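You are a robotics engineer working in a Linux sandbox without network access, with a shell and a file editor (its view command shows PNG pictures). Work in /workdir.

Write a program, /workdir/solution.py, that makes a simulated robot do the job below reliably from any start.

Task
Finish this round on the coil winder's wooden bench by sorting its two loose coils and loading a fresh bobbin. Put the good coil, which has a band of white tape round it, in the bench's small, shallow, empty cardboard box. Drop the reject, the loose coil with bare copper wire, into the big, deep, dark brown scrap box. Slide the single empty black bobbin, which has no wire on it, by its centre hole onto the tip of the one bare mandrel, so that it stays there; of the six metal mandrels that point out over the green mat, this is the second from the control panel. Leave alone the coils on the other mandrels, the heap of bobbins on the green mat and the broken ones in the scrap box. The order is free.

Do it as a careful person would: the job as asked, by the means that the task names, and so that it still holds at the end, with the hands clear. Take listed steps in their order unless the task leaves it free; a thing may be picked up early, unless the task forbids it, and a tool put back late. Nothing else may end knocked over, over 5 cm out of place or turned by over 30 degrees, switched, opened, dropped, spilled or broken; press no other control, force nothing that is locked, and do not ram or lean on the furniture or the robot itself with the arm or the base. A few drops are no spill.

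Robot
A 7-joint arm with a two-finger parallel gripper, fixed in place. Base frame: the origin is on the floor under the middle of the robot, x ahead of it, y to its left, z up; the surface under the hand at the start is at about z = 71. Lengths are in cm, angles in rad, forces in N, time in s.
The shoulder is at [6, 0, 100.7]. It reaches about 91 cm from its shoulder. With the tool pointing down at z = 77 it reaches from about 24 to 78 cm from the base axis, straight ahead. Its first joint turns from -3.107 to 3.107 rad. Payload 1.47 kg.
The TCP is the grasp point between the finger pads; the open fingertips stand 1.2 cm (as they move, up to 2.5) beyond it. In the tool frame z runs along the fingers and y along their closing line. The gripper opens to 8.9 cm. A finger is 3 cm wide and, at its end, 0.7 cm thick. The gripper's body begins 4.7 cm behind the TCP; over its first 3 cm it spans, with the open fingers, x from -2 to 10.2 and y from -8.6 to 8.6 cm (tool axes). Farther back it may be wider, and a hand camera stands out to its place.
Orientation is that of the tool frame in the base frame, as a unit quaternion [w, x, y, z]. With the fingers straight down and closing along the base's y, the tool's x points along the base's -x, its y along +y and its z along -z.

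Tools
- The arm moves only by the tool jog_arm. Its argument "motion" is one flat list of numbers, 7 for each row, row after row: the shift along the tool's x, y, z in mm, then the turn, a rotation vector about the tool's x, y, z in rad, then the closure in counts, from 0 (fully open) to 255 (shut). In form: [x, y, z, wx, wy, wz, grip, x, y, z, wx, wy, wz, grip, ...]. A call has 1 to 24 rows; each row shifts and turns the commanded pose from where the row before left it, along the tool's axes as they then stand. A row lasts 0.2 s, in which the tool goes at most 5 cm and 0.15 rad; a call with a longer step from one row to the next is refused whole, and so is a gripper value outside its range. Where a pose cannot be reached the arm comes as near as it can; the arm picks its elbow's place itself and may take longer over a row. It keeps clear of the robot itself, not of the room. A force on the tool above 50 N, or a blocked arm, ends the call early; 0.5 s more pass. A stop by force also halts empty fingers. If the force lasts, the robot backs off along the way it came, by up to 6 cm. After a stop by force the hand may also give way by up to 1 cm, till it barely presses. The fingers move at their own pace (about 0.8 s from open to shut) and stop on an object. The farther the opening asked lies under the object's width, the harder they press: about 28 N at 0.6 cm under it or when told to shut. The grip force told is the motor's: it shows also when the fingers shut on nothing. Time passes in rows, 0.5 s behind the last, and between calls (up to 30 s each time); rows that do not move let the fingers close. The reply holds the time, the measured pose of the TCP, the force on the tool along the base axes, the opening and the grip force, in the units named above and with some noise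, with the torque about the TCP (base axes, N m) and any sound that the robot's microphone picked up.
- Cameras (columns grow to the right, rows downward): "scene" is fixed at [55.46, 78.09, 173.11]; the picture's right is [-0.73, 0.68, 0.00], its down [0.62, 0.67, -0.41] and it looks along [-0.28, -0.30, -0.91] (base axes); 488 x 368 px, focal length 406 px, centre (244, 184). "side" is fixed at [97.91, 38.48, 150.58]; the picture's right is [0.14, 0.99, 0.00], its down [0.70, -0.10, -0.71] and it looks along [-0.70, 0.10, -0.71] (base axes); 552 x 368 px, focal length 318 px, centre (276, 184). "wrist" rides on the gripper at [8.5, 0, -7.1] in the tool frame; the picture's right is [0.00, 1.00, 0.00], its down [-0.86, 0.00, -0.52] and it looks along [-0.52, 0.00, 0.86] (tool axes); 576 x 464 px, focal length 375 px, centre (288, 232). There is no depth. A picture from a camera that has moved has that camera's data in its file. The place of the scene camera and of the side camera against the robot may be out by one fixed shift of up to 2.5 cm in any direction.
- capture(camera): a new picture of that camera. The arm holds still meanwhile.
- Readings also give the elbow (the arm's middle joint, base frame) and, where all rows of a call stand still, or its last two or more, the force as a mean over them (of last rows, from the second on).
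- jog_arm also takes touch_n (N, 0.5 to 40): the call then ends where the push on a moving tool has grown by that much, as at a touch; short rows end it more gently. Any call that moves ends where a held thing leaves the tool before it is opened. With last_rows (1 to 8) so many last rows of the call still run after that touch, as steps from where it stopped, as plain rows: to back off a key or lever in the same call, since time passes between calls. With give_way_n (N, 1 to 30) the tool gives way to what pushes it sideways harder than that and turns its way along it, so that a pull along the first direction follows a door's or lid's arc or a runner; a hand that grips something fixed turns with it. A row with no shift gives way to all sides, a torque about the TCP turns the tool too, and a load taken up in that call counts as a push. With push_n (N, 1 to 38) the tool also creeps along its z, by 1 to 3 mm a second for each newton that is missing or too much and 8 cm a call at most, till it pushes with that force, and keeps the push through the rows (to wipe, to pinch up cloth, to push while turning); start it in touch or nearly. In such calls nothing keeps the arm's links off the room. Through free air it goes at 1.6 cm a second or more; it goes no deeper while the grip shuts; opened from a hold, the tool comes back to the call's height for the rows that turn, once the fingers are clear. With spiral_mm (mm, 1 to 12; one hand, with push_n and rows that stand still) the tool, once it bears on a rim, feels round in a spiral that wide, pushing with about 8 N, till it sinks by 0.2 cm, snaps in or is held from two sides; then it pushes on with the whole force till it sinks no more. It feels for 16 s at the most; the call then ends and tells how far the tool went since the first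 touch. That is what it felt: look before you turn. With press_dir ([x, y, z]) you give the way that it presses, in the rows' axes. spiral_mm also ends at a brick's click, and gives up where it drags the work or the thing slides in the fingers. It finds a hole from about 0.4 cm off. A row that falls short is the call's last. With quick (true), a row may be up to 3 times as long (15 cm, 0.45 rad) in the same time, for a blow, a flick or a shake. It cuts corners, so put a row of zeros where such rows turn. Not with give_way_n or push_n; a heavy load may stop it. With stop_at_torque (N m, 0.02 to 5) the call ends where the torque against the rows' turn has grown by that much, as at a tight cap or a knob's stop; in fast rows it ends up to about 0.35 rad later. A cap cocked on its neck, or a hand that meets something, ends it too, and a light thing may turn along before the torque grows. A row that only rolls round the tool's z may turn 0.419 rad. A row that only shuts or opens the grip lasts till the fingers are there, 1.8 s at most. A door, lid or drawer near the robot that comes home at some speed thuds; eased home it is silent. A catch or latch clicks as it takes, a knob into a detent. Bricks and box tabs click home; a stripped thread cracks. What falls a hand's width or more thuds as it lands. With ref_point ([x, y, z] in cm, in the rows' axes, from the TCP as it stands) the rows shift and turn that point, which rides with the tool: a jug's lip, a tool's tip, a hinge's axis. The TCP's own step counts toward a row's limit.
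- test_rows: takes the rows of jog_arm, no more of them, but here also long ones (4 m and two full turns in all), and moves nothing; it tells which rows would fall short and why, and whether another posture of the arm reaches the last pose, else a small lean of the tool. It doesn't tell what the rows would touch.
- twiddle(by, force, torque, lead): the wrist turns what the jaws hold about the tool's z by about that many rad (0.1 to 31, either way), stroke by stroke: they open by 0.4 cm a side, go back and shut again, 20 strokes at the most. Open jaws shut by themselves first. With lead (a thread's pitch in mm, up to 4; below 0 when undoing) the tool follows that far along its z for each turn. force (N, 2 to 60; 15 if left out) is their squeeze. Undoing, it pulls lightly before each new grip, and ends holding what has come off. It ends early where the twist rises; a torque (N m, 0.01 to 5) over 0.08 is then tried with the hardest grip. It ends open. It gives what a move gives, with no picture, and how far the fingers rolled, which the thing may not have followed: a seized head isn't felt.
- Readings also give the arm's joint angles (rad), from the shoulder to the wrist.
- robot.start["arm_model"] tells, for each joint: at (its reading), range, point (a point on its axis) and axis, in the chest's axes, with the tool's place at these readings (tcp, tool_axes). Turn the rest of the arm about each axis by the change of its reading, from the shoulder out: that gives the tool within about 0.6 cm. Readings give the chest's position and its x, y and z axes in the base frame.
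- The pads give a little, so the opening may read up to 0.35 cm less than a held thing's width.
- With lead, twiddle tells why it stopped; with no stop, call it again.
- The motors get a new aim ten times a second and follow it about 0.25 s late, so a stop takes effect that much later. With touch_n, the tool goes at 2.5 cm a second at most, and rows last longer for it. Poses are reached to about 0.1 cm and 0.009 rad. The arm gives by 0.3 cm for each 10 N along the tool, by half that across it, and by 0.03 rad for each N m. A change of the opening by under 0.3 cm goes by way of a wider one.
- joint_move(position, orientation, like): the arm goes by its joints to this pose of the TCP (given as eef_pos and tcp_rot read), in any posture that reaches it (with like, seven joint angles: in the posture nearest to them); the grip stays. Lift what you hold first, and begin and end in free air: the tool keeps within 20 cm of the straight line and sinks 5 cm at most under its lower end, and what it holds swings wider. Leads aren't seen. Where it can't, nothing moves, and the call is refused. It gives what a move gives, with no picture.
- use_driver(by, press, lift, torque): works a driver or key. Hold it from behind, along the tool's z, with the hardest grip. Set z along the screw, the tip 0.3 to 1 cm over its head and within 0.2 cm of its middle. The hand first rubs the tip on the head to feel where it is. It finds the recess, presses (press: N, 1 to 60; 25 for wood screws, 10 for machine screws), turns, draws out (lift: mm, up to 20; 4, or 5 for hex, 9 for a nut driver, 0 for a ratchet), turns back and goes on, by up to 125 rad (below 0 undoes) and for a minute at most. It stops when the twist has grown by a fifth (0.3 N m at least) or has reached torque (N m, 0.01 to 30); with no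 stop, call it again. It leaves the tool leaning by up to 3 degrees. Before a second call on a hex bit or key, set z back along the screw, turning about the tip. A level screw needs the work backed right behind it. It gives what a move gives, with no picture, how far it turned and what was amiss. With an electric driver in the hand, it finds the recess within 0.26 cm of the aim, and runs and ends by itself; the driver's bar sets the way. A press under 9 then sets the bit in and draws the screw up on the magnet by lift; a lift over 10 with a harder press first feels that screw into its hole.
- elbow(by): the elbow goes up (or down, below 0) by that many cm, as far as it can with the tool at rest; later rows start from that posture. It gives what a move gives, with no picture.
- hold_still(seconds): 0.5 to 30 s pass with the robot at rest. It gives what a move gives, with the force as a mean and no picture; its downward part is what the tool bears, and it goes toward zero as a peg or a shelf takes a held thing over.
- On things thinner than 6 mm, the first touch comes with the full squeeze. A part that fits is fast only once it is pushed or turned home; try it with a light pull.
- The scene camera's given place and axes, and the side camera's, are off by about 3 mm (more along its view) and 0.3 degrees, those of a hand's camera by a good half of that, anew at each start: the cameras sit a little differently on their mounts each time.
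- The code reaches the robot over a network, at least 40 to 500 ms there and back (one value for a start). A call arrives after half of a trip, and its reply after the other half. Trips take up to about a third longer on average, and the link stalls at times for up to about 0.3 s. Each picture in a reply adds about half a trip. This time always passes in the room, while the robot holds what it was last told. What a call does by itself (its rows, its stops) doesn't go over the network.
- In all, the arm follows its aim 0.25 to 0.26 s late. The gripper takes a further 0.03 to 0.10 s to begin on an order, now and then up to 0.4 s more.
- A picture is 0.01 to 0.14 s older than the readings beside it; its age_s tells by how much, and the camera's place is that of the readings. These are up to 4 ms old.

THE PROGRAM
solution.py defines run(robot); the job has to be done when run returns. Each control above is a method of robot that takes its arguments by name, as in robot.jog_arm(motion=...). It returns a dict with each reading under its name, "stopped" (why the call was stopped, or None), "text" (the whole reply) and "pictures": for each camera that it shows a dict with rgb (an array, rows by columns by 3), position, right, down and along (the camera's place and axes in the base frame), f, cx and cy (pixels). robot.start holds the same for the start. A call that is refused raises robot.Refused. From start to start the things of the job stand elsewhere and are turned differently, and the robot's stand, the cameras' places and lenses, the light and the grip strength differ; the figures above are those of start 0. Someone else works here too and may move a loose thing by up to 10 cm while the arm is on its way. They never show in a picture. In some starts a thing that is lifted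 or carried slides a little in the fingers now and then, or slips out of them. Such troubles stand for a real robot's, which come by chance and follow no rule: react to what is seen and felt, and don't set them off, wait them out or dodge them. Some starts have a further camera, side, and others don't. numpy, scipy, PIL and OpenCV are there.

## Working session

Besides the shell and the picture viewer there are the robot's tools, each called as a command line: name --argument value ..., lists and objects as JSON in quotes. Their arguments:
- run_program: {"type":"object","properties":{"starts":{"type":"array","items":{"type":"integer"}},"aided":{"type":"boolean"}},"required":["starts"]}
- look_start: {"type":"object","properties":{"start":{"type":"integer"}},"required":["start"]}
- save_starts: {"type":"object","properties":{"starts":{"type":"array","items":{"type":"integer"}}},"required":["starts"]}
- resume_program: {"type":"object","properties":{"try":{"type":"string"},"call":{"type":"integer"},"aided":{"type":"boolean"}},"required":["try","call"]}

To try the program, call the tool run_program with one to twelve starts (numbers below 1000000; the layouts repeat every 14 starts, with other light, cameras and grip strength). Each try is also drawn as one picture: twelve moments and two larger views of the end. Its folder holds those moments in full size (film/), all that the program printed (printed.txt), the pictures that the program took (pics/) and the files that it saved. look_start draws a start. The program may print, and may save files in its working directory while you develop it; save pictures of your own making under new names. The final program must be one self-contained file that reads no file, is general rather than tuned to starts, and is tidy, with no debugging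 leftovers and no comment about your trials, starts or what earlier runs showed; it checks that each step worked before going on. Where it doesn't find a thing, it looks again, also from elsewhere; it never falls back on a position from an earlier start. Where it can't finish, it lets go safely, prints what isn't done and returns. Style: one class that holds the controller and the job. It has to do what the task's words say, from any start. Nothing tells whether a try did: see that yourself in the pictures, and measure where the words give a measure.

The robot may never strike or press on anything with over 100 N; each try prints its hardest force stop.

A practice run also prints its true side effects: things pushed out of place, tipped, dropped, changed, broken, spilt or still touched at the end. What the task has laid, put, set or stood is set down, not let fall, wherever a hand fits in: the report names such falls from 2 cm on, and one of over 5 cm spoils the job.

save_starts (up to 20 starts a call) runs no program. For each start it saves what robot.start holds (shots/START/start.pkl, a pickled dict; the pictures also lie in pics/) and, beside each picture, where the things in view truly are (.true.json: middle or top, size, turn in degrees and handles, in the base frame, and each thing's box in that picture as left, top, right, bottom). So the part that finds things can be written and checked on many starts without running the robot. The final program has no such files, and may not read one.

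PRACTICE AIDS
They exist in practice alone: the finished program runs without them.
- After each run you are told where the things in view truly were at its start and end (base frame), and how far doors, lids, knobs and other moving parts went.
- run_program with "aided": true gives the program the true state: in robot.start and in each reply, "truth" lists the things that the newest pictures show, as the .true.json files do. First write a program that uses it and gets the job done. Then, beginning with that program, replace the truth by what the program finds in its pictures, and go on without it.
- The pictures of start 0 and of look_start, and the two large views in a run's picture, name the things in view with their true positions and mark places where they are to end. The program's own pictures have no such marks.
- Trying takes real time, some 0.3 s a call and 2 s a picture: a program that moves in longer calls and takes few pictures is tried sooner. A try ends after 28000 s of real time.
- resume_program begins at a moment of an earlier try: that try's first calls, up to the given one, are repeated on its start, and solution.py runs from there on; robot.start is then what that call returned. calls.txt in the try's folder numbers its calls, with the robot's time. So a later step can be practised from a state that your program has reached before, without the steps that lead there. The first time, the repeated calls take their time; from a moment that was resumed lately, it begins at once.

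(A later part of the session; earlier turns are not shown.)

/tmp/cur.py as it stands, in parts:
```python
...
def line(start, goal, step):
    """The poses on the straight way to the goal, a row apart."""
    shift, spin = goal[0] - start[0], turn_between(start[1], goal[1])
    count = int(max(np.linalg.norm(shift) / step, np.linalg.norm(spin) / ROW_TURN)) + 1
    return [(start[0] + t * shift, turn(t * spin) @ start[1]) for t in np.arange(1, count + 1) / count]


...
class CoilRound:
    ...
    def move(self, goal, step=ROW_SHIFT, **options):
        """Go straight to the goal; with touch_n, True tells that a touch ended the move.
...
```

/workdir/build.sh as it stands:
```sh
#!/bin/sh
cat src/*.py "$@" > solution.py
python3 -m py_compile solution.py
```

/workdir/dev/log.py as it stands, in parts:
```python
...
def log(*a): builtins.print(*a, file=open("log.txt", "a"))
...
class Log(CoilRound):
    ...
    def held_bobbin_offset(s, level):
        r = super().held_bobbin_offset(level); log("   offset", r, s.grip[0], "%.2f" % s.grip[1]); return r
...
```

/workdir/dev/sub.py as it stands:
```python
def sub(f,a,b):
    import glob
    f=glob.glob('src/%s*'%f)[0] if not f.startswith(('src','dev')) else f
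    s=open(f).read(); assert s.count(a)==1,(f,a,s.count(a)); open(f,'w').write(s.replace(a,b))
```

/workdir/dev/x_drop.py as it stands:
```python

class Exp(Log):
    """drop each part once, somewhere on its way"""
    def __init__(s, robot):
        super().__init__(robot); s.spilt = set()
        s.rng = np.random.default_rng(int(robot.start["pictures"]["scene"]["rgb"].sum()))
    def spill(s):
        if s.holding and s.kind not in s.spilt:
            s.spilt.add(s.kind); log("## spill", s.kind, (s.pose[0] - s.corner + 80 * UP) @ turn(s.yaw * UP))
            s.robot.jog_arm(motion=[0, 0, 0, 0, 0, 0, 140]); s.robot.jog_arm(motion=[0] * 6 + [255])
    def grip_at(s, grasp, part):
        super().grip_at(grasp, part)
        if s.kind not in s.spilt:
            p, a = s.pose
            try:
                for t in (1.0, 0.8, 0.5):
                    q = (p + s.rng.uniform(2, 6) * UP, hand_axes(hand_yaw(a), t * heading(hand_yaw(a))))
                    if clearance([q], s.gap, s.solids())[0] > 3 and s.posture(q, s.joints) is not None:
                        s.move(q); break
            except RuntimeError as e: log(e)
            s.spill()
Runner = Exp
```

run_program --starts '[409,408,410]'

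```text
start 409: the program ran to its end; ended at 364 s after 216 calls; force stops 0; side effects: tape strip tipped; tape strip was pushed out of place; picture: runs/026_start409/film.png
truly, at the start (base frame, cm): taped coil middle [40.9, 58.8, 71.9], turned 2.0 degrees; empty packing box middle [63.3, 37.9, 74.5], turned -1.0 degrees; loosely wound reject coil middle [28.1, 55.8, 71.9], turned -111.0 degrees; brown scrap box middle [1.8, 74.0, 78.0], turned -32.0 degrees; empty bobbin middle [35.4, 36.8, 71.9], turned -101.0 degrees; second side A mandrel top [37.6, 79.8, 94.1], turned 0.0 degrees; emergency stop knob middle [-0.5, 81.0, 94.6], slid to 0.0 (shut 0.0, open 0.7); yellow reset button middle [3.7, 83.0, 93.5], slid to -0.0 (shut 0.0, open 0.4); red stop button middle [7.9, 84.1, 93.3], slid to -0.0 (shut 0.0, open 0.4); broken bobbin middle [1.6, 67.6, 72.3], turned -36.0 degrees
truly, at the end (base frame, cm): taped coil middle [40.9, 58.8, 71.9], turned 2.0 degrees; empty packing box middle [63.3, 37.9, 74.5], turned -1.0 degrees; loosely wound reject coil middle [28.1, 55.8, 71.9], turned -111.0 degrees; brown scrap box middle [1.8, 74.0, 78.0], turned -32.0 degrees; empty bobbin middle [37.6, 79.9, 93.7], turned 0.0 degrees; second side A mandrel top [37.6, 79.8, 94.1], turned 0.0 degrees; tape strip middle [34.4, 70.8, 80.0], turned 4.0 degrees; tape strip middle [37.4, 70.9, 80.0], turned 4.0 degrees; tape strip middle [40.2, 70.8, 80.0], turned 3.0 degrees; tape strip middle [41.8, 70.6, 80.0], turned 3.0 degrees; tape strip middle [28.7, 70.7, 80.0], turned 4.0 degrees; tape strip end middle [42.0, 61.9, 71.0], turned to 6.5 degrees (shut 0.0, open 110.0); tape strip middle [44.6, 70.8, 80.0], turned 3.0 degrees; tape strip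 length middle [41.9, 62.9, 71.1], turned to -1.6 degrees (shut 0.0, open 110.0); tape strip middle [46.1, 70.7, 80.0], turned 3.0 degrees; tape strip length middle [41.6, 64.0, 71.0], turned to -0.5 degrees (shut 0.0, open 110.0)
truly, parts that move: emergency stop knob slides from 0 (shut) to 7 (open) mm: 0 at the start, 0 to 0 on the way, 0 at the end; yellow reset button slides from 0 (shut) to 4 (open) mm: -0 at the start, -0 to -0 on the way, -0 at the end; red stop button slides from 0 (shut) to 4 (open) mm: -0 at the start, -0 to -0 on the way, -0 at the end; turret clamp lever turns from 0 (shut) to 55 (open) degrees: -0 at the start, -0 to -0 on the way, -0 at the end; green start button slides from 0 (shut) to 4 (open) mm: -0 at the start, -0 to -0 on the way, -0 at the end; tape strip length turns from 0 (shut) to 110 (open) degrees: 0 at the start, -1.6 to 0.1 on the way, -1.6 at the end; tape strip end turns from 0 (shut) to 110 (open) degrees: -0 at the start, -0 to 71.7 on the way, 6.5 at the end; tape strip length turns from 0 (shut) to 110 (open) degrees: -0.1 at the start, -0.1 to -0.1 on the way, -0.1 at the end
empty bobbin: the part slipped out of the fingers
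empty bobbin: the part slipped out of the fingers
good coil: NOT DONE
reject coil: NOT DONE

start 408: the program ran to its end; ended at 303 s after 178 calls; force stops 0; side effects: none; picture: runs/026_start408/film.png
truly, at the start (base frame, cm): taped coil middle [51.0, -42.1, 71.9], turned 136.0 degrees; empty packing box middle [39.6, -70.9, 74.5], turned 130.0 degrees; loosely wound reject coil middle [44.4, -21.3, 71.9], turned 132.0 degrees; brown scrap box middle [60.2, -8.1, 78.0], turned -177.0 degrees; empty bobbin middle [41.9, -32.0, 71.9], turned 168.0 degrees; second side A mandrel top [69.8, -37.6, 94.1], turned -90.0 degrees; emergency stop knob middle [71.0, 0.4, 94.6], slid to 0.0 (shut 0.0, open 0.7); yellow reset button middle [73.0, -3.7, 93.5], slid to -0.0 (shut 0.0, open 0.4); red stop button middle [74.1, -8.0, 93.3], slid to -0.0 (shut 0.0, open 0.4); broken bobbin middle [56.6, -2.8, 72.3], turned 179.0 degrees; broken bobbin middle [54.5, -12.7, 72.3], turned -101.0 degrees; green start button middle [75.4, -12.5, 93.1], slid to -0.0 (shut 0.0, open 0.4); turret clamp lever middle [72.2, -18.0, 91.4], turned to -0.0 degrees (shut 0.0, open 55.0); broken bobbin middle [59.5, -10.8, 72.3], turned -141.0 degrees
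truly, at the end (base frame, cm): taped coil middle [51.0, -42.1, 71.9], turned 136.0 degrees; empty packing box middle [39.6, -70.9, 74.5], turned 130.0 degrees; loosely wound reject coil middle [44.4, -21.3, 71.9], turned 132.0 degrees; brown scrap box middle [60.2, -8.1, 78.0], turned -177.0 degrees; empty bobbin middle [69.9, -37.6, 93.7], turned 90.0 degrees; second side A mandrel top [69.8, -37.6, 94.1], turned -90.0 degrees; tape strip middle [60.7, -38.8, 80.0], turned -87.0 degrees; tape strip middle [60.6, -41.8, 80.0], turned -87.0 degrees; tape strip middle [60.7, -46.2, 80.0], turned -87.0 degrees; wound coil middle [69.8, -27.6, 93.7], turned -90.0 degrees; tape strip middle [60.6, -52.0, 80.0], turned -86.0 degrees; tape strip middle [60.7, -53.5, 80.0], turned -86.0 degrees; wound coil middle [69.8, -47.6, 93.7], turned -90.0 degrees
truly, parts that move: emergency stop knob slides from 0 (shut) to 7 (open) mm: 0 at the start, 0 to 0 on the way, 0 at the end; yellow reset button slides from 0 (shut) to 4 (open) mm: -0 at the start, -0 to -0 on the way, -0 at the end; red stop button slides from 0 (shut) to 4 (open) mm: -0 at the start, -0 to -0 on the way, -0 at the end; green start button slides from 0 (shut) to 4 (open) mm: -0 at the start, -0 to -0 on the way, -0 at the end; turret clamp lever turns from 0 (shut) to 55 (open) degrees: -0 at the start, -0 to -0 on the way, -0 at the end; tape strip length turns from 0 (shut) to 110 (open) degrees: -0.1 at the start, -0.1 to 0 on the way, -0.1 at the end; tape strip length turns from 0 (shut) to 110 (open) degrees: -0.1 at the start, -0.1 to -0.1 on the way, -0.1 at the end; tape strip length turns from 0 (shut) to 110 (open) degrees: -0.1 at the start, -0.1 to -0.1 on the way, -0.1 at the end
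empty bobbin: the part slipped out of the fingers
good coil: NOT DONE
reject coil: NOT DONE

start 410: the program ran to its end; ended at 360 s after 177 calls; force stops 0; side effects: none; picture: runs/026_start410/film.png
truly, at the start (base frame, cm): taped coil middle [37.2, 49.7, 71.9], turned -76.0 degrees; empty packing box middle [64.1, 40.0, 74.5], turned -105.0 degrees; loosely wound reject coil middle [20.8, 44.9, 71.9], turned -80.0 degrees; brown scrap box middle [5.7, 65.1, 78.0], turned 18.0 degrees; empty bobbin middle [31.9, 36.2, 71.9], turned 51.0 degrees; second side A mandrel top [32.6, 79.8, 94.1], turned 0.0 degrees
truly, at the end (base frame, cm): taped coil middle [37.2, 49.7, 71.9], turned -76.0 degrees; empty packing box middle [64.1, 40.0, 74.5], turned -105.0 degrees; loosely wound reject coil middle [20.8, 44.9, 71.9], turned -80.0 degrees; brown scrap box middle [5.7, 65.1, 78.0], turned 18.0 degrees; empty bobbin middle [32.6, 79.9, 93.7], turned -180.0 degrees; second side A mandrel top [32.6, 79.8, 94.1], turned 0.0 degrees; wound coil middle [22.6, 79.8, 93.7], turned 0.0 degrees; broken bobbin middle [10.5, 60.9, 72.3], turned 14.0 degrees; wound coil middle [42.6, 79.8, 93.7], turned 0.0 degrees
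truly, parts that move: emergency stop knob slides from 0 (shut) to 7 (open) mm: 0 at the start, 0 to 0 on the way, 0 at the end; yellow reset button slides from 0 (shut) to 4 (open) mm: -0 at the start, -0 to -0 on the way, -0 at the end; red stop button slides from 0 (shut) to 4 (open) mm: -0 at the start, -0 to -0 on the way, -0 at the end; turret clamp lever turns from 0 (shut) to 55 (open) degrees: -0 at the start, -0 to -0 on the way, -0 at the end; green start button slides from 0 (shut) to 4 (open) mm: -0 at the start, -0 to -0 on the way, -0 at the end; tape strip length turns from 0 (shut) to 110 (open) degrees: -0.1 at the start, -0.1 to -0.1 on the way, -0.1 at the end; tape strip length turns from 0 (shut) to 110 (open) degrees: 0.1 at the start, 0.1 to 0.1 on the way, 0.1 at the end; tape strip length turns from 0 (shut) to 110 (open) degrees: -0.1 at the start, -0.1 to 0 on the way, -0.1 at the end
empty bobbin: the part slipped out of the fingers
good coil: NOT DONE
reject coil: NOT DONE
```

```bash
cd /workdir; grep -v "to look\|look_down\|find_box" runs/026_start409/log.txt | cut -c1-170 | sed -n '14,70p'
```

```text
  p008 picture measure_mandrel slide_on
  p009 picture measure_mandrel slide_on
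  p010 picture measure_mandrel slide_on
   .fit_mandrel [ 0.19 -0.1  -0.35] k3.01
  p011 picture held_bobbin slide_on
   .fit_bobbin [ 0.31  0.12 -0.29] pitch -0.00 k3.03
## spill empty bobbin [12.34  5.92 93.57]
  p012 picture held_bobbin held_bobbin_offset
   .fit_bobbin [-0.73  0.36 -0.58] pitch 0.22 k2.09
   offset [-0.53  0.32 -1.09] [-0.42  0.47  0.81] 0.22
!! empty bobbin: the part slipped out of the fingers
  p013 picture depth_on_mandrel depth_on_mandrel
   depth None
== empty bobbin t=78 calls=36 pics=14
  p017 picture look_aslant inspect
   .fit_part [28.37 55.8  71.95] 71 ly0 [0.  0.9 0.1]
  p018 picture look_aslant inspect
   .fit_part [41.17 58.79 71.95] -0 ly0 [0.84 0.02 0.14]
  p020 picture look_aslant inspect
   .fit_part [38.2  77.76 80.95] 111 ly0 [0. 0. 1.]
   to the empty bobbin 0 [13.56  6.36 82.41] tw 0.8 lean 1.20 room 0.3 [ 0.9   1.07  0.05  1.11  1.52  0.9  -2.07]
  p021 picture pick deliver
   .fit_part [38.28 77.67 80.95] 112 ly0 [0. 0. 1.]
   [stop 135.3] stopped in row 2: the held thing left the tool; the commanded pose is now the measured one [41.46, 71.32, 84.77] 0.02
!! empty bobbin: the part slipped out of the fingers
   to the mandrel 0 [12.6  7.6 93.7] tw 0.4 lean 1.57 room 2.4 [ 1.28  0.69 -0.36  1.76  2.5   1.09 -2.54]
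  p022 picture depth_on_mandrel depth_on_mandrel
   depth None
== empty bobbin t=146 calls=66 pics=23
  p026 picture look_aslant inspect
   .fit_part [28.31 55.79 71.95] 69 ly0 [0.   0.91 0.09]
  p027 picture look_aslant inspect
   .fit_part [41.13 58.8  71.95] 1 ly0 [0.8  0.02 0.18]
  p029 picture look_aslant inspect
   .fit_part [38.17 77.85 80.95] 111 ly0 [0. 0. 1.]
   to the empty bobbin 0 [13.47  6.43 82.41] tw 0.8 lean 1.20 room 0.3 [ 0.9   1.07  0.05  1.11  1.51  0.89 -2.06]
  p030 picture pick deliver
   .fit_part [38.21 77.75 80.95] 112 ly0 [0. 0. 1.]
   to the bench 0 [ 14.97 -25.02  73.51] tw -0.1 lean 1.20 room 8.9 [ 1.04  0.43  0.02  2.37  0.49 -0.38 -0.26]
   [stop 218.8] stopped in row 9: the force on the tool changed by as much a [40.27, 45.12, 73.41] 2.41
== empty bobbin t=223 calls=99 pics=31
  p034 picture look_aslant inspect
   .fit_part [41.19 45.83 71.95] 48 ly0 [0. 0. 1.]
  p035 picture look_aslant inspect
   .fit_part [41.11 58.84 71.95] 180 ly0 [0.82 0.05 0.13]
  p036 picture look_aslant inspect
   .fit_part [28.28 55.82 71.95] 70 ly0 [0.   0.82 0.18]
   to the empty bobbin 0 [ 15.93 -24.18  73.62] tw 1.5 lean 0.00 room 7.8 [ 0.89  0.57  0.03  1.77 -0.03  0.81 -1.47]
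  p037 picture pick deliver
   .fit_part [41.2  46.04 71.95] 45 ly0 [0. 0. 1.]
   to the mandrel 0 [12.6  7.6 93.7] tw 0.4 lean 1.57 room 2.4 [ 1.28  0.7  -0.36  1.76  2.5   1.09 -2.54]
  p038 picture measure_mandrel slide_on
  p039 picture measure_mandrel slide_on
  p040 picture measure_mandrel slide_on
   .fit_mandrel [ 0.02 -0.02 -0.09] k3.01
  p041 picture held_bobbin slide_on
   .fit_bobbin [ 0.2   0.11 -0.3 ] pitch -0.00 k2.97
```

```bash
cd /workdir; cat > dev/x_aim.py <<'E'

class Exp(Log):
    """bobbin only; the mandrel is measured wrongly on purpose"""
    def finish(s, kind):
        if kind == BOBBIN: super().finish(kind)
    def measure_mandrel(s, level):
        rng = np.random.default_rng(int(s.robot.start["pictures"]["scene"]["rgb"].sum()))
        a = rng.uniform(0, 6.28); off = 0.3 * np.array([np.cos(a), np.sin(a), 0]); log("## off", off)
        return super().measure_mandrel(level) + level @ off
    def jog(s, poses, **o):
        r = super().jog(poses, **o)
        if "spiral_mm" in o: log("## spiral", r)
        return r
Runner = Exp
E
./build.sh dev/log.py dev/x_aim.py
```

```text
(no output)
```

run_program --starts '[408,410,411]'

```text
start 408: the program ran to its end; ended at 249 s after 153 calls; force stops 0; side effects: none; picture: runs/027_start408/film.png
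truly, at the start (base frame, cm): taped coil middle [51.0, -42.1, 71.9], turned 136.0 degrees; empty packing box middle [39.6, -70.9, 74.5], turned 130.0 degrees; loosely wound reject coil middle [44.4, -21.3, 71.9], turned 132.0 degrees; brown scrap box middle [60.2, -8.1, 78.0], turned -177.0 degrees; empty bobbin middle [41.9, -32.0, 71.9], turned 168.0 degrees; second side A mandrel top [69.8, -37.6, 94.1], turned -90.0 degrees; emergency stop knob middle [71.0, 0.4, 94.6], slid to 0.0 (shut 0.0, open 0.7); yellow reset button middle [73.0, -3.7, 93.5], slid to -0.0 (shut 0.0, open 0.4); red stop button middle [74.1, -8.0, 93.3], slid to -0.0 (shut 0.0, open 0.4); broken bobbin middle [56.6, -2.8, 72.3], turned 179.0 degrees; broken bobbin middle [54.5, -12.7, 72.3], turned -101.0 degrees; green start button middle [75.4, -12.5, 93.1], slid to -0.0 (shut 0.0, open 0.4); turret clamp lever middle [72.2, -18.0, 91.4], turned to -0.0 degrees (shut 0.0, open 55.0); broken bobbin middle [59.5, -10.8, 72.3], turned -141.0 degrees
truly, at the end (base frame, cm): taped coil middle [51.0, -42.1, 71.9], turned 136.0 degrees; empty packing box middle [39.6, -70.9, 74.5], turned 130.0 degrees; loosely wound reject coil middle [44.4, -21.3, 71.9], turned 132.0 degrees; brown scrap box middle [60.2, -8.1, 78.0], turned -177.0 degrees; empty bobbin middle [69.9, -37.6, 93.7], turned -90.0 degrees; second side A mandrel top [69.8, -37.6, 94.1], turned -90.0 degrees; wound coil middle [69.8, -27.6, 93.7], turned -90.0 degrees; wound coil middle [69.8, -47.6, 93.7], turned -90.0 degrees
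truly, parts that move: emergency stop knob slides from 0 (shut) to 7 (open) mm: 0 at the start, 0 to 0 on the way, 0 at the end; yellow reset button slides from 0 (shut) to 4 (open) mm: -0 at the start, -0 to -0 on the way, -0 at the end; red stop button slides from 0 (shut) to 4 (open) mm: -0 at the start, -0 to -0 on the way, -0 at the end; green start button slides from 0 (shut) to 4 (open) mm: -0 at the start, -0 to -0 on the way, -0 at the end; turret clamp lever turns from 0 (shut) to 55 (open) degrees: -0 at the start, -0 to -0 on the way, -0 at the end; tape strip length turns from 0 (shut) to 110 (open) degrees: -0.1 at the start, -0.1 to -0.1 on the way, -0.1 at the end; tape strip length turns from 0 (shut) to 110 (open) degrees: -0.1 at the start, -0.1 to -0.1 on the way, -0.1 at the end; tape strip length turns from 0 (shut) to 110 (open) degrees: -0.1 at the start, -0.1 to -0.1 on the way, -0.1 at the end
good coil: NOT DONE
reject coil: NOT DONE

start 410: the program ran to its end; ended at 424 s after 204 calls; force stops 0; side effects: none; picture: runs/027_start410/film.png
truly, at the start (base frame, cm): taped coil middle [37.2, 49.7, 71.9], turned -76.0 degrees; empty packing box middle [64.1, 40.0, 74.5], turned -105.0 degrees; loosely wound reject coil middle [20.8, 44.9, 71.9], turned -80.0 degrees; brown scrap box middle [5.7, 65.1, 78.0], turned 18.0 degrees; empty bobbin middle [31.9, 36.2, 71.9], turned 51.0 degrees; second side A mandrel top [32.6, 79.8, 94.1], turned 0.0 degrees
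truly, at the end (base frame, cm): taped coil middle [37.2, 49.7, 71.9], turned -76.0 degrees; empty packing box middle [64.1, 40.0, 74.5], turned -105.0 degrees; loosely wound reject coil middle [20.8, 44.9, 71.9], turned -80.0 degrees; brown scrap box middle [5.7, 65.1, 78.0], turned 18.0 degrees; empty bobbin middle [32.6, 79.9, 93.7], turned 0.0 degrees; second side A mandrel top [32.6, 79.8, 94.1], turned 0.0 degrees; wound coil middle [22.6, 79.8, 93.7], turned 0.0 degrees; broken bobbin middle [10.5, 60.9, 72.3], turned 14.0 degrees; wound coil middle [42.6, 79.8, 93.7], turned 0.0 degrees
truly, parts that move: emergency stop knob slides from 0 (shut) to 7 (open) mm: 0 at the start, 0 to 0 on the way, 0 at the end; yellow reset button slides from 0 (shut) to 4 (open) mm: -0 at the start, -0 to -0 on the way, -0 at the end; red stop button slides from 0 (shut) to 4 (open) mm: -0 at the start, -0 to -0 on the way, -0 at the end; turret clamp lever turns from 0 (shut) to 55 (open) degrees: -0 at the start, -0 to -0 on the way, -0 at the end; green start button slides from 0 (shut) to 4 (open) mm: -0 at the start, -0 to -0 on the way, -0 at the end; tape strip length turns from 0 (shut) to 110 (open) degrees: -0.1 at the start, -0.1 to -0.1 on the way, -0.1 at the end; tape strip length turns from 0 (shut) to 110 (open) degrees: 0.1 at the start, 0.1 to 0.1 on the way, 0.1 at the end; tape strip length turns from 0 (shut) to 110 (open) degrees: -0.1 at the start, -0.1 to 0 on the way, -0.1 at the end
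empty bobbin: the arm fell short of its path (None)
the empty bobbin is nowhere in sight
good coil: NOT DONE
reject coil: NOT DONE
empty bobbin: NOT DONE

start 411: the program ran to its end; ended at 358 s after 210 calls; force stops 0; side effects: none; picture: runs/027_start411/film.png
truly, at the start (base frame, cm): taped coil middle [41.8, 65.0, 71.9], turned -174.0 degrees; empty packing box middle [65.9, 45.7, 74.5], turned -140.0 degrees; loosely wound reject coil middle [18.7, 52.9, 71.9], turned -51.0 degrees; brown scrap box middle [4.8, 68.7, 78.0], turned 87.0 degrees; empty bobbin middle [36.5, 48.6, 71.9], turned 72.0 degrees; second side A mandrel top [37.6, 79.8, 94.1], turned 0.0 degrees; wound coil middle [27.6, 79.8, 93.7], turned 0.0 degrees; tape strip middle [33.0, 70.9, 80.0], turned 4.0 degrees; tape strip middle [34.4, 70.8, 80.0], turned 4.0 degrees; tape strip middle [35.9, 70.9, 80.0], turned 4.0 degrees; tape strip middle [37.4, 70.9, 80.0], turned 4.0 degrees; tape strip middle [38.8, 70.7, 80.0], turned 3.0 degrees; tape strip length middle [35.8, 72.2, 80.0], turned to -0.1 degrees (shut 0.0, open 110.0); tape strip middle [40.2, 70.8, 80.0], turned 3.0 degrees; tape strip length middle [37.3, 72.1, 80.0], turned to -0.1 degrees (shut 0.0, open 110.0); tape strip length middle [38.7, 71.9, 80.0], turned to -0.1 degrees (shut 0.0, open 110.0)
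truly, at the end (base frame, cm): taped coil middle [41.8, 65.0, 71.9], turned -174.0 degrees; empty packing box middle [65.9, 45.7, 74.5], turned -140.0 degrees; loosely wound reject coil middle [18.7, 52.9, 71.9], turned -51.0 degrees; brown scrap box middle [4.8, 68.7, 78.0], turned 87.0 degrees; empty bobbin middle [37.6, 79.9, 93.7], turned 180.0 degrees; second side A mandrel top [37.6, 79.8, 94.1], turned 0.0 degrees; tape strip middle [34.4, 70.8, 80.0], turned 4.0 degrees; tape strip middle [38.8, 70.7, 80.0], turned 3.0 degrees; tape strip middle [35.9, 70.9, 80.0], turned 4.0 degrees; tape strip middle [33.0, 70.9, 80.0], turned 4.0 degrees; tape strip middle [37.4, 70.9, 80.0], turned 4.0 degrees; tape strip middle [28.7, 70.7, 80.0], turned 4.0 degrees; tape strip middle [40.2, 70.8, 80.0], turned 3.0 degrees; tape strip middle [41.8, 70.6, 80.0], turned 3.0 degrees; tape strip middle [44.6, 70.8, 80.0], turned 3.0 degrees; tape strip middle [46.1, 70.7, 80.0], turned 3.0 degrees
truly, parts that move: tape strip length turns from 0 (shut) to 110 (open) degrees: -0.1 at the start, -0.1 to -0.1 on the way, -0.1 at the end; tape strip length turns from 0 (shut) to 110 (open) degrees: -0.1 at the start, -0.1 to -0.1 on the way, -0.1 at the end; tape strip length turns from 0 (shut) to 110 (open) degrees: -0.1 at the start, -0.1 to -0.1 on the way, -0.1 at the end; turret clamp lever turns from 0 (shut) to 55 (open) degrees: -0 at the start, -0 to -0 on the way, -0 at the end; tape strip length turns from 0 (shut) to 110 (open) degrees: -0.1 at the start, -0.1 to 0 on the way, -0.1 at the end; emergency stop knob slides from 0 (shut) to 7 (open) mm: 0 at the start, 0 to 0 on the way, 0 at the end; red stop button slides from 0 (shut) to 4 (open) mm: -0 at the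 start, -0 to -0 on the way, -0 at the end; yellow reset button slides from 0 (shut) to 4 (open) mm: -0 at the start, -0 to -0 on the way, -0 at the end
the empty bobbin is nowhere in sight
good coil: NOT DONE
reject coil: NOT DONE
empty bobbin: NOT DONE
```

```bash
cd /workdir; for r in 408 410 411; do echo $r; sed -n '/## off/,$p' runs/027_start$r/log.txt | grep -v "to look\|look_down\|find_box\|picture\|fit_part" | cut -c1-150 | head -34; done
```

```text
408
## off [ 0.28 -0.1   0.  ]
  p008 measure_mandrel measure_mandrel slide_on
  p009 measure_mandrel measure_mandrel slide_on
  p010 measure_mandrel measure_mandrel slide_on
   .fit_mandrel [-0.05  0.01 -0.11] k3.15
  p011 held_bobbin slide_on deliver
   .fit_bobbin [ 0.03 -0.   -0.2 ] pitch -0.01 k2.98
  p012 held_bobbin held_bobbin_offset held_bobbin_offset
   .fit_bobbin [ 0.05  0.03 -0.04] pitch 0.00 k3.00
   offset [ 0.03 -0.01 -0.55] [0.09 0.02 1.43] -0.01
   press [-0.07  0.16 -1.95] [ 0.45  0.7  -4.19]
  p013 held_bobbin held_bobbin_offset held_bobbin_offset
   .fit_bobbin [0.03 0.   0.03] pitch -0.00 k3.02
   offset [-0.01  0.2  -0.06] [0.12 0.03 1.46] -0.01
  p014 held_bobbin held_bobbin_offset held_bobbin_offset
   .fit_bobbin [-0.03 -0.01 -0.03] pitch -0.00 k2.97
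   offset [ 0.02  0.01 -0.52] [0.08 0.01 1.43] -0.01
   press [-0.15  0.11 -1.3 ] [-1.95  1.4  -3.82]
  p015 held_bobbin held_bobbin_offset held_bobbin_offset
   .fit_bobbin [-0.   -0.01  0.  ] pitch -0.00 k2.97
   offset [-0.22  0.11  0.57] [0.08 0.01 1.43] -0.02
  p016 depth_on_mandrel depth_on_mandrel push_home
   .fit_bobbin [-0.15  0.12 -0.84] pitch -0.01 k2.68
   depth 0.27040235217113984
   press [ 0.01 -0.02 -0.17] [ 0.7  -0.79 -9.3 ]
  p017 depth_on_mandrel depth_on_mandrel push_home
   .fit_bobbin [-0.    0.08  0.17] pitch 0.01 k2.58
   depth 1.5110659610565775
   press [ 0.01 -0.07 -0.14] [-1.5   0.71 -9.2 ]
  p018 depth_on_mandrel depth_on_mandrel push_home
   .fit_bobbin [-0.05  0.1   0.21] pitch -0.01 k2.42
   depth 1.4742771437828057
   press [ 0.08 -0.01 -0.16] [ -0.3    1.31 -11.6 ]
  p019 depth_on_mandrel depth_on_mandrel push_home
410
## off [ 0.02 -0.3   0.  ]
  p008 measure_mandrel measure_mandrel slide_on
  p009 measure_mandrel measure_mandrel slide_on
  p010 measure_mandrel measure_mandrel slide_on
   .fit_mandrel [ 0.13  0.12 -0.02] k3.05
  p011 held_bobbin slide_on deliver
   .fit_bobbin [ 0.12 -0.03  0.05] pitch -0.02 k2.99
  p012 held_bobbin held_bobbin_offset held_bobbin_offset
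   .fit_bobbin [-0.01  0.01  0.02] pitch -0.00 k2.92
   offset [-0.04 -0.04 -0.45] [ 0.11 -0.02  1.73] -0.02
   press [ 0.03  0.03 -1.94] [ 0.03  0.61 -1.6 ]
  p013 held_bobbin held_bobbin_offset held_bobbin_offset
   .fit_bobbin [-0.01 -0.08 -0.04] pitch 0.01 k2.94
   offset [-0.02 -0.04 -0.06] [ 0.1 -0.1  1.7] -0.01
  p014 held_bobbin held_bobbin_offset held_bobbin_offset
   .fit_bobbin [0.05 0.07 0.  ] pitch 0.00 k3.01
   offset [ 0.1   0.04 -0.47] [ 0.14 -0.03  1.7 ] -0.01
   press [ 0.11  0.13 -1.84] [-0.5   2.8  -0.39]
  p015 held_bobbin held_bobbin_offset held_bobbin_offset
   .fit_bobbin [-0.01 -0.05 -0.02] pitch -0.01 k3.00
   offset [0.12 0.16 0.04] [ 0.13 -0.08  1.68] -0.01
## spiral None
  p016 held_bobbin held_bobbin_offset held_bobbin_offset
   .fit_bobbin [-0.02  0.02 -0.04] pitch 0.01 k2.89
   offset [-0.05  0.32  0.83] [ 0.11 -0.06  1.64] -0.00
!! empty bobbin: the arm fell short of its path (None)
  p017 depth_on_mandrel depth_on_mandrel push_home
   .fit_bobbin [-0.05  0.33 -0.5 ] pitch 0.05 k2.53
   depth 0.0
   press [ 0.12 -0.02 -0.37] [ 1.2   0.92 -5.5 ]
  p018 depth_on_mandrel depth_on_mandrel push_home
   .fit_bobbin [0.15 0.3  0.26] pitch 0.02 k2.52
   depth 0.0
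   press [ 0.1  -0.02 -0.37] [-0.1  -0.67 -7.8 ]
411
## off [ 0.01 -0.3   0.  ]
  p008 measure_mandrel measure_mandrel slide_on
  p009 measure_mandrel measure_mandrel slide_on
  p010 measure_mandrel measure_mandrel slide_on
   .fit_mandrel [-0.17  0.11  0.35] k3.00
  p011 held_bobbin slide_on deliver
   .fit_bobbin [-0.02 -0.09  0.09] pitch -0.02 k3.19
  p012 held_bobbin held_bobbin_offset held_bobbin_offset
   .fit_bobbin [ 0.01 -0.06 -0.01] pitch -0.00 k3.18
   offset [ 0.03 -0.02 -0.48] [-0.02 -0.15  1.75] -0.02
   press [-0.04  0.08 -1.99] [-0.75  0.3  -2.42]
  p013 held_bobbin held_bobbin_offset held_bobbin_offset
   .fit_bobbin [0.02 0.04 0.01] pitch 0.00 k3.25
   offset [-0.04  0.06 -0.09] [ 0.   -0.11  1.76] -0.02
  p014 held_bobbin held_bobbin_offset held_bobbin_offset
   .fit_bobbin [-0.03  0.    0.  ] pitch -0.00 k3.20
   offset [ 0.01  0.01 -0.51] [-0.02 -0.11  1.77] -0.02
   press [ 0.06  0.06 -2.  ] [-0.66 -0.   -2.21]
  p015 held_bobbin held_bobbin_offset held_bobbin_offset
   .fit_bobbin [-0.01 -0.01 -0.  ] pitch 0.00 k3.20
   offset [-0.03  0.04 -0.1 ] [-0.04 -0.13  1.77] -0.02
   [stop 105.8] stopped in row 5: it sank and bears again, or is held from two sides; the commanded pose is now the measured one [37.6, 76.93, 93.62] 
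## spiral stopped in row 5: it sank and bears again, or is held from two sides; the commanded pose is now the measured one
  p016 held_bobbin held_bobbin_offset held_bobbin_offset
   .fit_bobbin [-0.02  0.01  0.01] pitch -0.00 k3.18
   offset [0.03 0.31 0.47] [-0.06 -0.11  1.78] -0.02
  p017 depth_on_mandrel depth_on_mandrel push_home
   .fit_bobbin [ 0.15  0.32 -1.01] pitch 0.00 k2.70
   depth 0.0
   press [ 0.   -0.01 -0.56] [-0.2  1.2 -4.3]
  p018 depth_on_mandrel depth_on_mandrel push_home
   .fit_bobbin [0.17 0.3  0.25] pitch 0.02 k2.48
   depth 0.0
   press [ 0.    0.08 -0.54] [ 0.7 -0.  -6.6]
```

```bash
cd /workdir; grep -n "spiral" -B2 -A6 runs/027_start410/calls.txt | cut -c1-260; ls runs/027_start410 | head -8
```

```text
calls.txt
film
film.png
log.txt
p000.pkl
p001.pkl
p002.pkl
p003.pkl
```

```bash
cd /workdir; sed -n '55,85p' runs/027_start410/calls.txt | cut -c1-200
```

```text
55 105.0 s jog_arm
56 106.1 s jog_arm
57 106.5 s capture
58 110.5 s jog_arm
59 112.7 s jog_arm
60 114.7 s jog_arm
61 116.8 s jog_arm
62 118.7 s jog_arm
63 120.6 s jog_arm
64 121.7 s jog_arm
65 122.1 s capture
66 142.2 s jog_arm
67 142.6 s capture
68 146.4 s jog_arm
69 148.3 s jog_arm
70 149.5 s jog_arm
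71 151.0 s jog_arm
72 152.1 s jog_arm
73 152.5 s capture
74 156.2 s jog_arm
75 157.9 s jog_arm
76 160.0 s jog_arm
77 162.1 s jog_arm
78 164.2 s jog_arm
79 166.3 s jog_arm
80 168.4 s jog_arm
81 170.4 s jog_arm
82 172.5 s jog_arm
83 174.6 s jog_arm
84 176.7 s jog_arm
85 178.8 s jog_arm
```

```bash
cd /workdir; python3 - <<'E'
import sys; sys.path.insert(0,'dev')
from sub import sub
sub('70','''            if depth < 0.45 and np.hypot(up, aside) < 0.3 and misses:
                self.jog([self.aim] * 5, push_n=12, spiral_mm=4, press_dir=(axis @ axes).tolist())
                self.aim = self.pose
                up, aside, depth = self.held_bobbin_offset(level)
''','')
sub('70','''            self.move((self.pose[0] - 1.5 * axis, self.pose[1]), step=1.0)
            misses += 1
''','''            if misses and np.hypot(up, aside) < 0.3:
                self.feel_for_tip(level)
            else:
                self.move((self.pose[0] - 1.5 * axis, self.pose[1]), step=1.0)
            misses += 1
''')
sub('70','''    def slide_on(self):''','''    def feel_for_tip(self, level):
        """Feel round in a spiral until the tip enters the held bobbin, correct the tip's place, back off."""
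        axis = level[:, 2]
        self.jog([self.aim] * 5, push_n=12, spiral_mm=4, press_dir=(axis @ self.aim[1]).tolist())
        offset = self.held_bobbin_offset(level)
        if offset[2] > 0.3:
            self.tip = self.tip + level[:, :2] @ offset[:2]
        self.jog(line(self.aim, (self.aim[0] - 3 * axis, self.aim[1]), 1.0))
        self.aim = self.pose

    def slide_on(self):''')
E
./build.sh dev/log.py dev/x_aim.py
```

```text
(no output)
```

run_program --starts '[410,411]'

```text
start 410: the program ran to its end; ended at 220 s after 116 calls; force stops 0; side effects: none; picture: runs/028_start410/film.png
truly, at the start (base frame, cm): taped coil middle [37.2, 49.7, 71.9], turned -76.0 degrees; empty packing box middle [64.1, 40.0, 74.5], turned -105.0 degrees; loosely wound reject coil middle [20.8, 44.9, 71.9], turned -80.0 degrees; brown scrap box middle [5.7, 65.1, 78.0], turned 18.0 degrees; empty bobbin middle [31.9, 36.2, 71.9], turned 51.0 degrees; second side A mandrel top [32.6, 79.8, 94.1], turned 0.0 degrees
truly, at the end (base frame, cm): taped coil middle [37.2, 49.7, 71.9], turned -76.0 degrees; empty packing box middle [64.1, 40.0, 74.5], turned -105.0 degrees; loosely wound reject coil middle [20.8, 44.9, 71.9], turned -80.0 degrees; brown scrap box middle [5.7, 65.1, 78.0], turned 18.0 degrees; empty bobbin middle [32.6, 79.9, 93.7], turned 0.0 degrees; second side A mandrel top [32.6, 79.8, 94.1], turned 0.0 degrees; wound coil middle [22.6, 79.8, 93.7], turned 0.0 degrees; broken bobbin middle [10.5, 60.9, 72.3], turned 14.0 degrees; tape strip middle [47.0, 70.7, 80.0], turned 4.0 degrees; wound coil middle [42.6, 79.8, 93.7], turned 0.0 degrees
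truly, parts that move: emergency stop knob slides from 0 (shut) to 7 (open) mm: 0 at the start, 0 to 0 on the way, 0 at the end; yellow reset button slides from 0 (shut) to 4 (open) mm: -0 at the start, -0 to -0 on the way, -0 at the end; red stop button slides from 0 (shut) to 4 (open) mm: -0 at the start, -0 to -0 on the way, -0 at the end; turret clamp lever turns from 0 (shut) to 55 (open) degrees: -0 at the start, -0 to -0 on the way, -0 at the end; green start button slides from 0 (shut) to 4 (open) mm: -0 at the start, -0 to -0 on the way, -0 at the end; tape strip length turns from 0 (shut) to 110 (open) degrees: -0.1 at the start, -0.1 to -0.1 on the way, -0.1 at the end; tape strip length turns from 0 (shut) to 110 (open) degrees: 0.1 at the start, 0.1 to 0.1 on the way, 0.1 at the end; tape strip length turns from 0 (shut) to 110 (open) degrees: -0.1 at the start, -0.1 to -0.1 on the way, -0.1 at the end
good coil: NOT DONE
reject coil: NOT DONE

start 411: the program ran to its end; ended at 184 s after 117 calls; force stops 0; side effects: none; picture: runs/028_start411/film.png
truly, at the start (base frame, cm): taped coil middle [41.8, 65.0, 71.9], turned -174.0 degrees; empty packing box middle [65.9, 45.7, 74.5], turned -140.0 degrees; loosely wound reject coil middle [18.7, 52.9, 71.9], turned -51.0 degrees; brown scrap box middle [4.8, 68.7, 78.0], turned 87.0 degrees; empty bobbin middle [36.5, 48.6, 71.9], turned 72.0 degrees; second side A mandrel top [37.6, 79.8, 94.1], turned 0.0 degrees; wound coil middle [27.6, 79.8, 93.7], turned 0.0 degrees; tape strip middle [33.0, 70.9, 80.0], turned 4.0 degrees; tape strip middle [34.4, 70.8, 80.0], turned 4.0 degrees; tape strip middle [35.9, 70.9, 80.0], turned 4.0 degrees; tape strip middle [37.4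, 70.9, 80.0], turned 4.0 degrees; tape strip middle [38.8, 70.7, 80.0], turned 3.0 degrees; tape strip length middle [35.8, 72.2, 80.0], turned to -0.1 degrees (shut 0.0, open 110.0); tape strip middle [40.2, 70.8, 80.0], turned 3.0 degrees; tape strip length middle [37.3, 72.1, 80.0], turned to -0.1 degrees (shut 0.0, open 110.0); tape strip length middle [38.7, 71.9, 80.0], turned to -0.1 degrees (shut 0.0, open 110.0)
truly, at the end (base frame, cm): taped coil middle [41.8, 65.0, 71.9], turned -174.0 degrees; empty packing box middle [65.9, 45.7, 74.5], turned -140.0 degrees; loosely wound reject coil middle [18.7, 52.9, 71.9], turned -51.0 degrees; brown scrap box middle [4.8, 68.7, 78.0], turned 87.0 degrees; empty bobbin middle [37.6, 79.9, 93.7], turned -180.0 degrees; second side A mandrel top [37.6, 79.8, 94.1], turned 0.0 degrees; tape strip middle [34.4, 70.8, 80.0], turned 4.0 degrees; tape strip middle [38.8, 70.7, 80.0], turned 3.0 degrees; tape strip middle [37.4, 70.9, 80.0], turned 4.0 degrees; tape strip middle [28.7, 70.7, 80.0], turned 4.0 degrees; tape strip middle [40.2, 70.8, 80.0], turned 3.0 degrees; tape strip middle [41.8, 70.6, 80.0], turned 3.0 degrees; tape strip middle [44.6, 70.8, 80.0], turned 3.0 degrees; tape strip middle [46.1, 70.7, 80.0], turned 3.0 degrees; tape strip middle [47.7, 70.9, 80.0], turned 4.0 degrees; tape strip middle [49.1, 70.9, 80.0], turned 4.0 degrees
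truly, parts that move: tape strip length turns from 0 (shut) to 110 (open) degrees: -0.1 at the start, -0.1 to -0.1 on the way, -0.1 at the end; tape strip length turns from 0 (shut) to 110 (open) degrees: -0.1 at the start, -0.1 to -0.1 on the way, -0.1 at the end; tape strip length turns from 0 (shut) to 110 (open) degrees: -0.1 at the start, -0.1 to -0.1 on the way, -0.1 at the end; turret clamp lever turns from 0 (shut) to 55 (open) degrees: -0 at the start, -0 to -0 on the way, -0 at the end; tape strip length turns from 0 (shut) to 110 (open) degrees: -0.1 at the start, -0.1 to -0.1 on the way, -0.1 at the end; emergency stop knob slides from 0 (shut) to 7 (open) mm: 0 at the start, 0 to 0 on the way, 0 at the end; red stop button slides from 0 (shut) to 4 (open) mm: -0 at the start, -0 to -0 on the way, -0 at the end; yellow reset button slides from 0 (shut) to 4 (open) mm: -0 at the start, -0 to -0 on the way, -0 at the end
good coil: NOT DONE
reject coil: NOT DONE
```

```bash
cd /workdir; ./build.sh dev/log.py dev/x_drop.py
```

```text
(no output)
```

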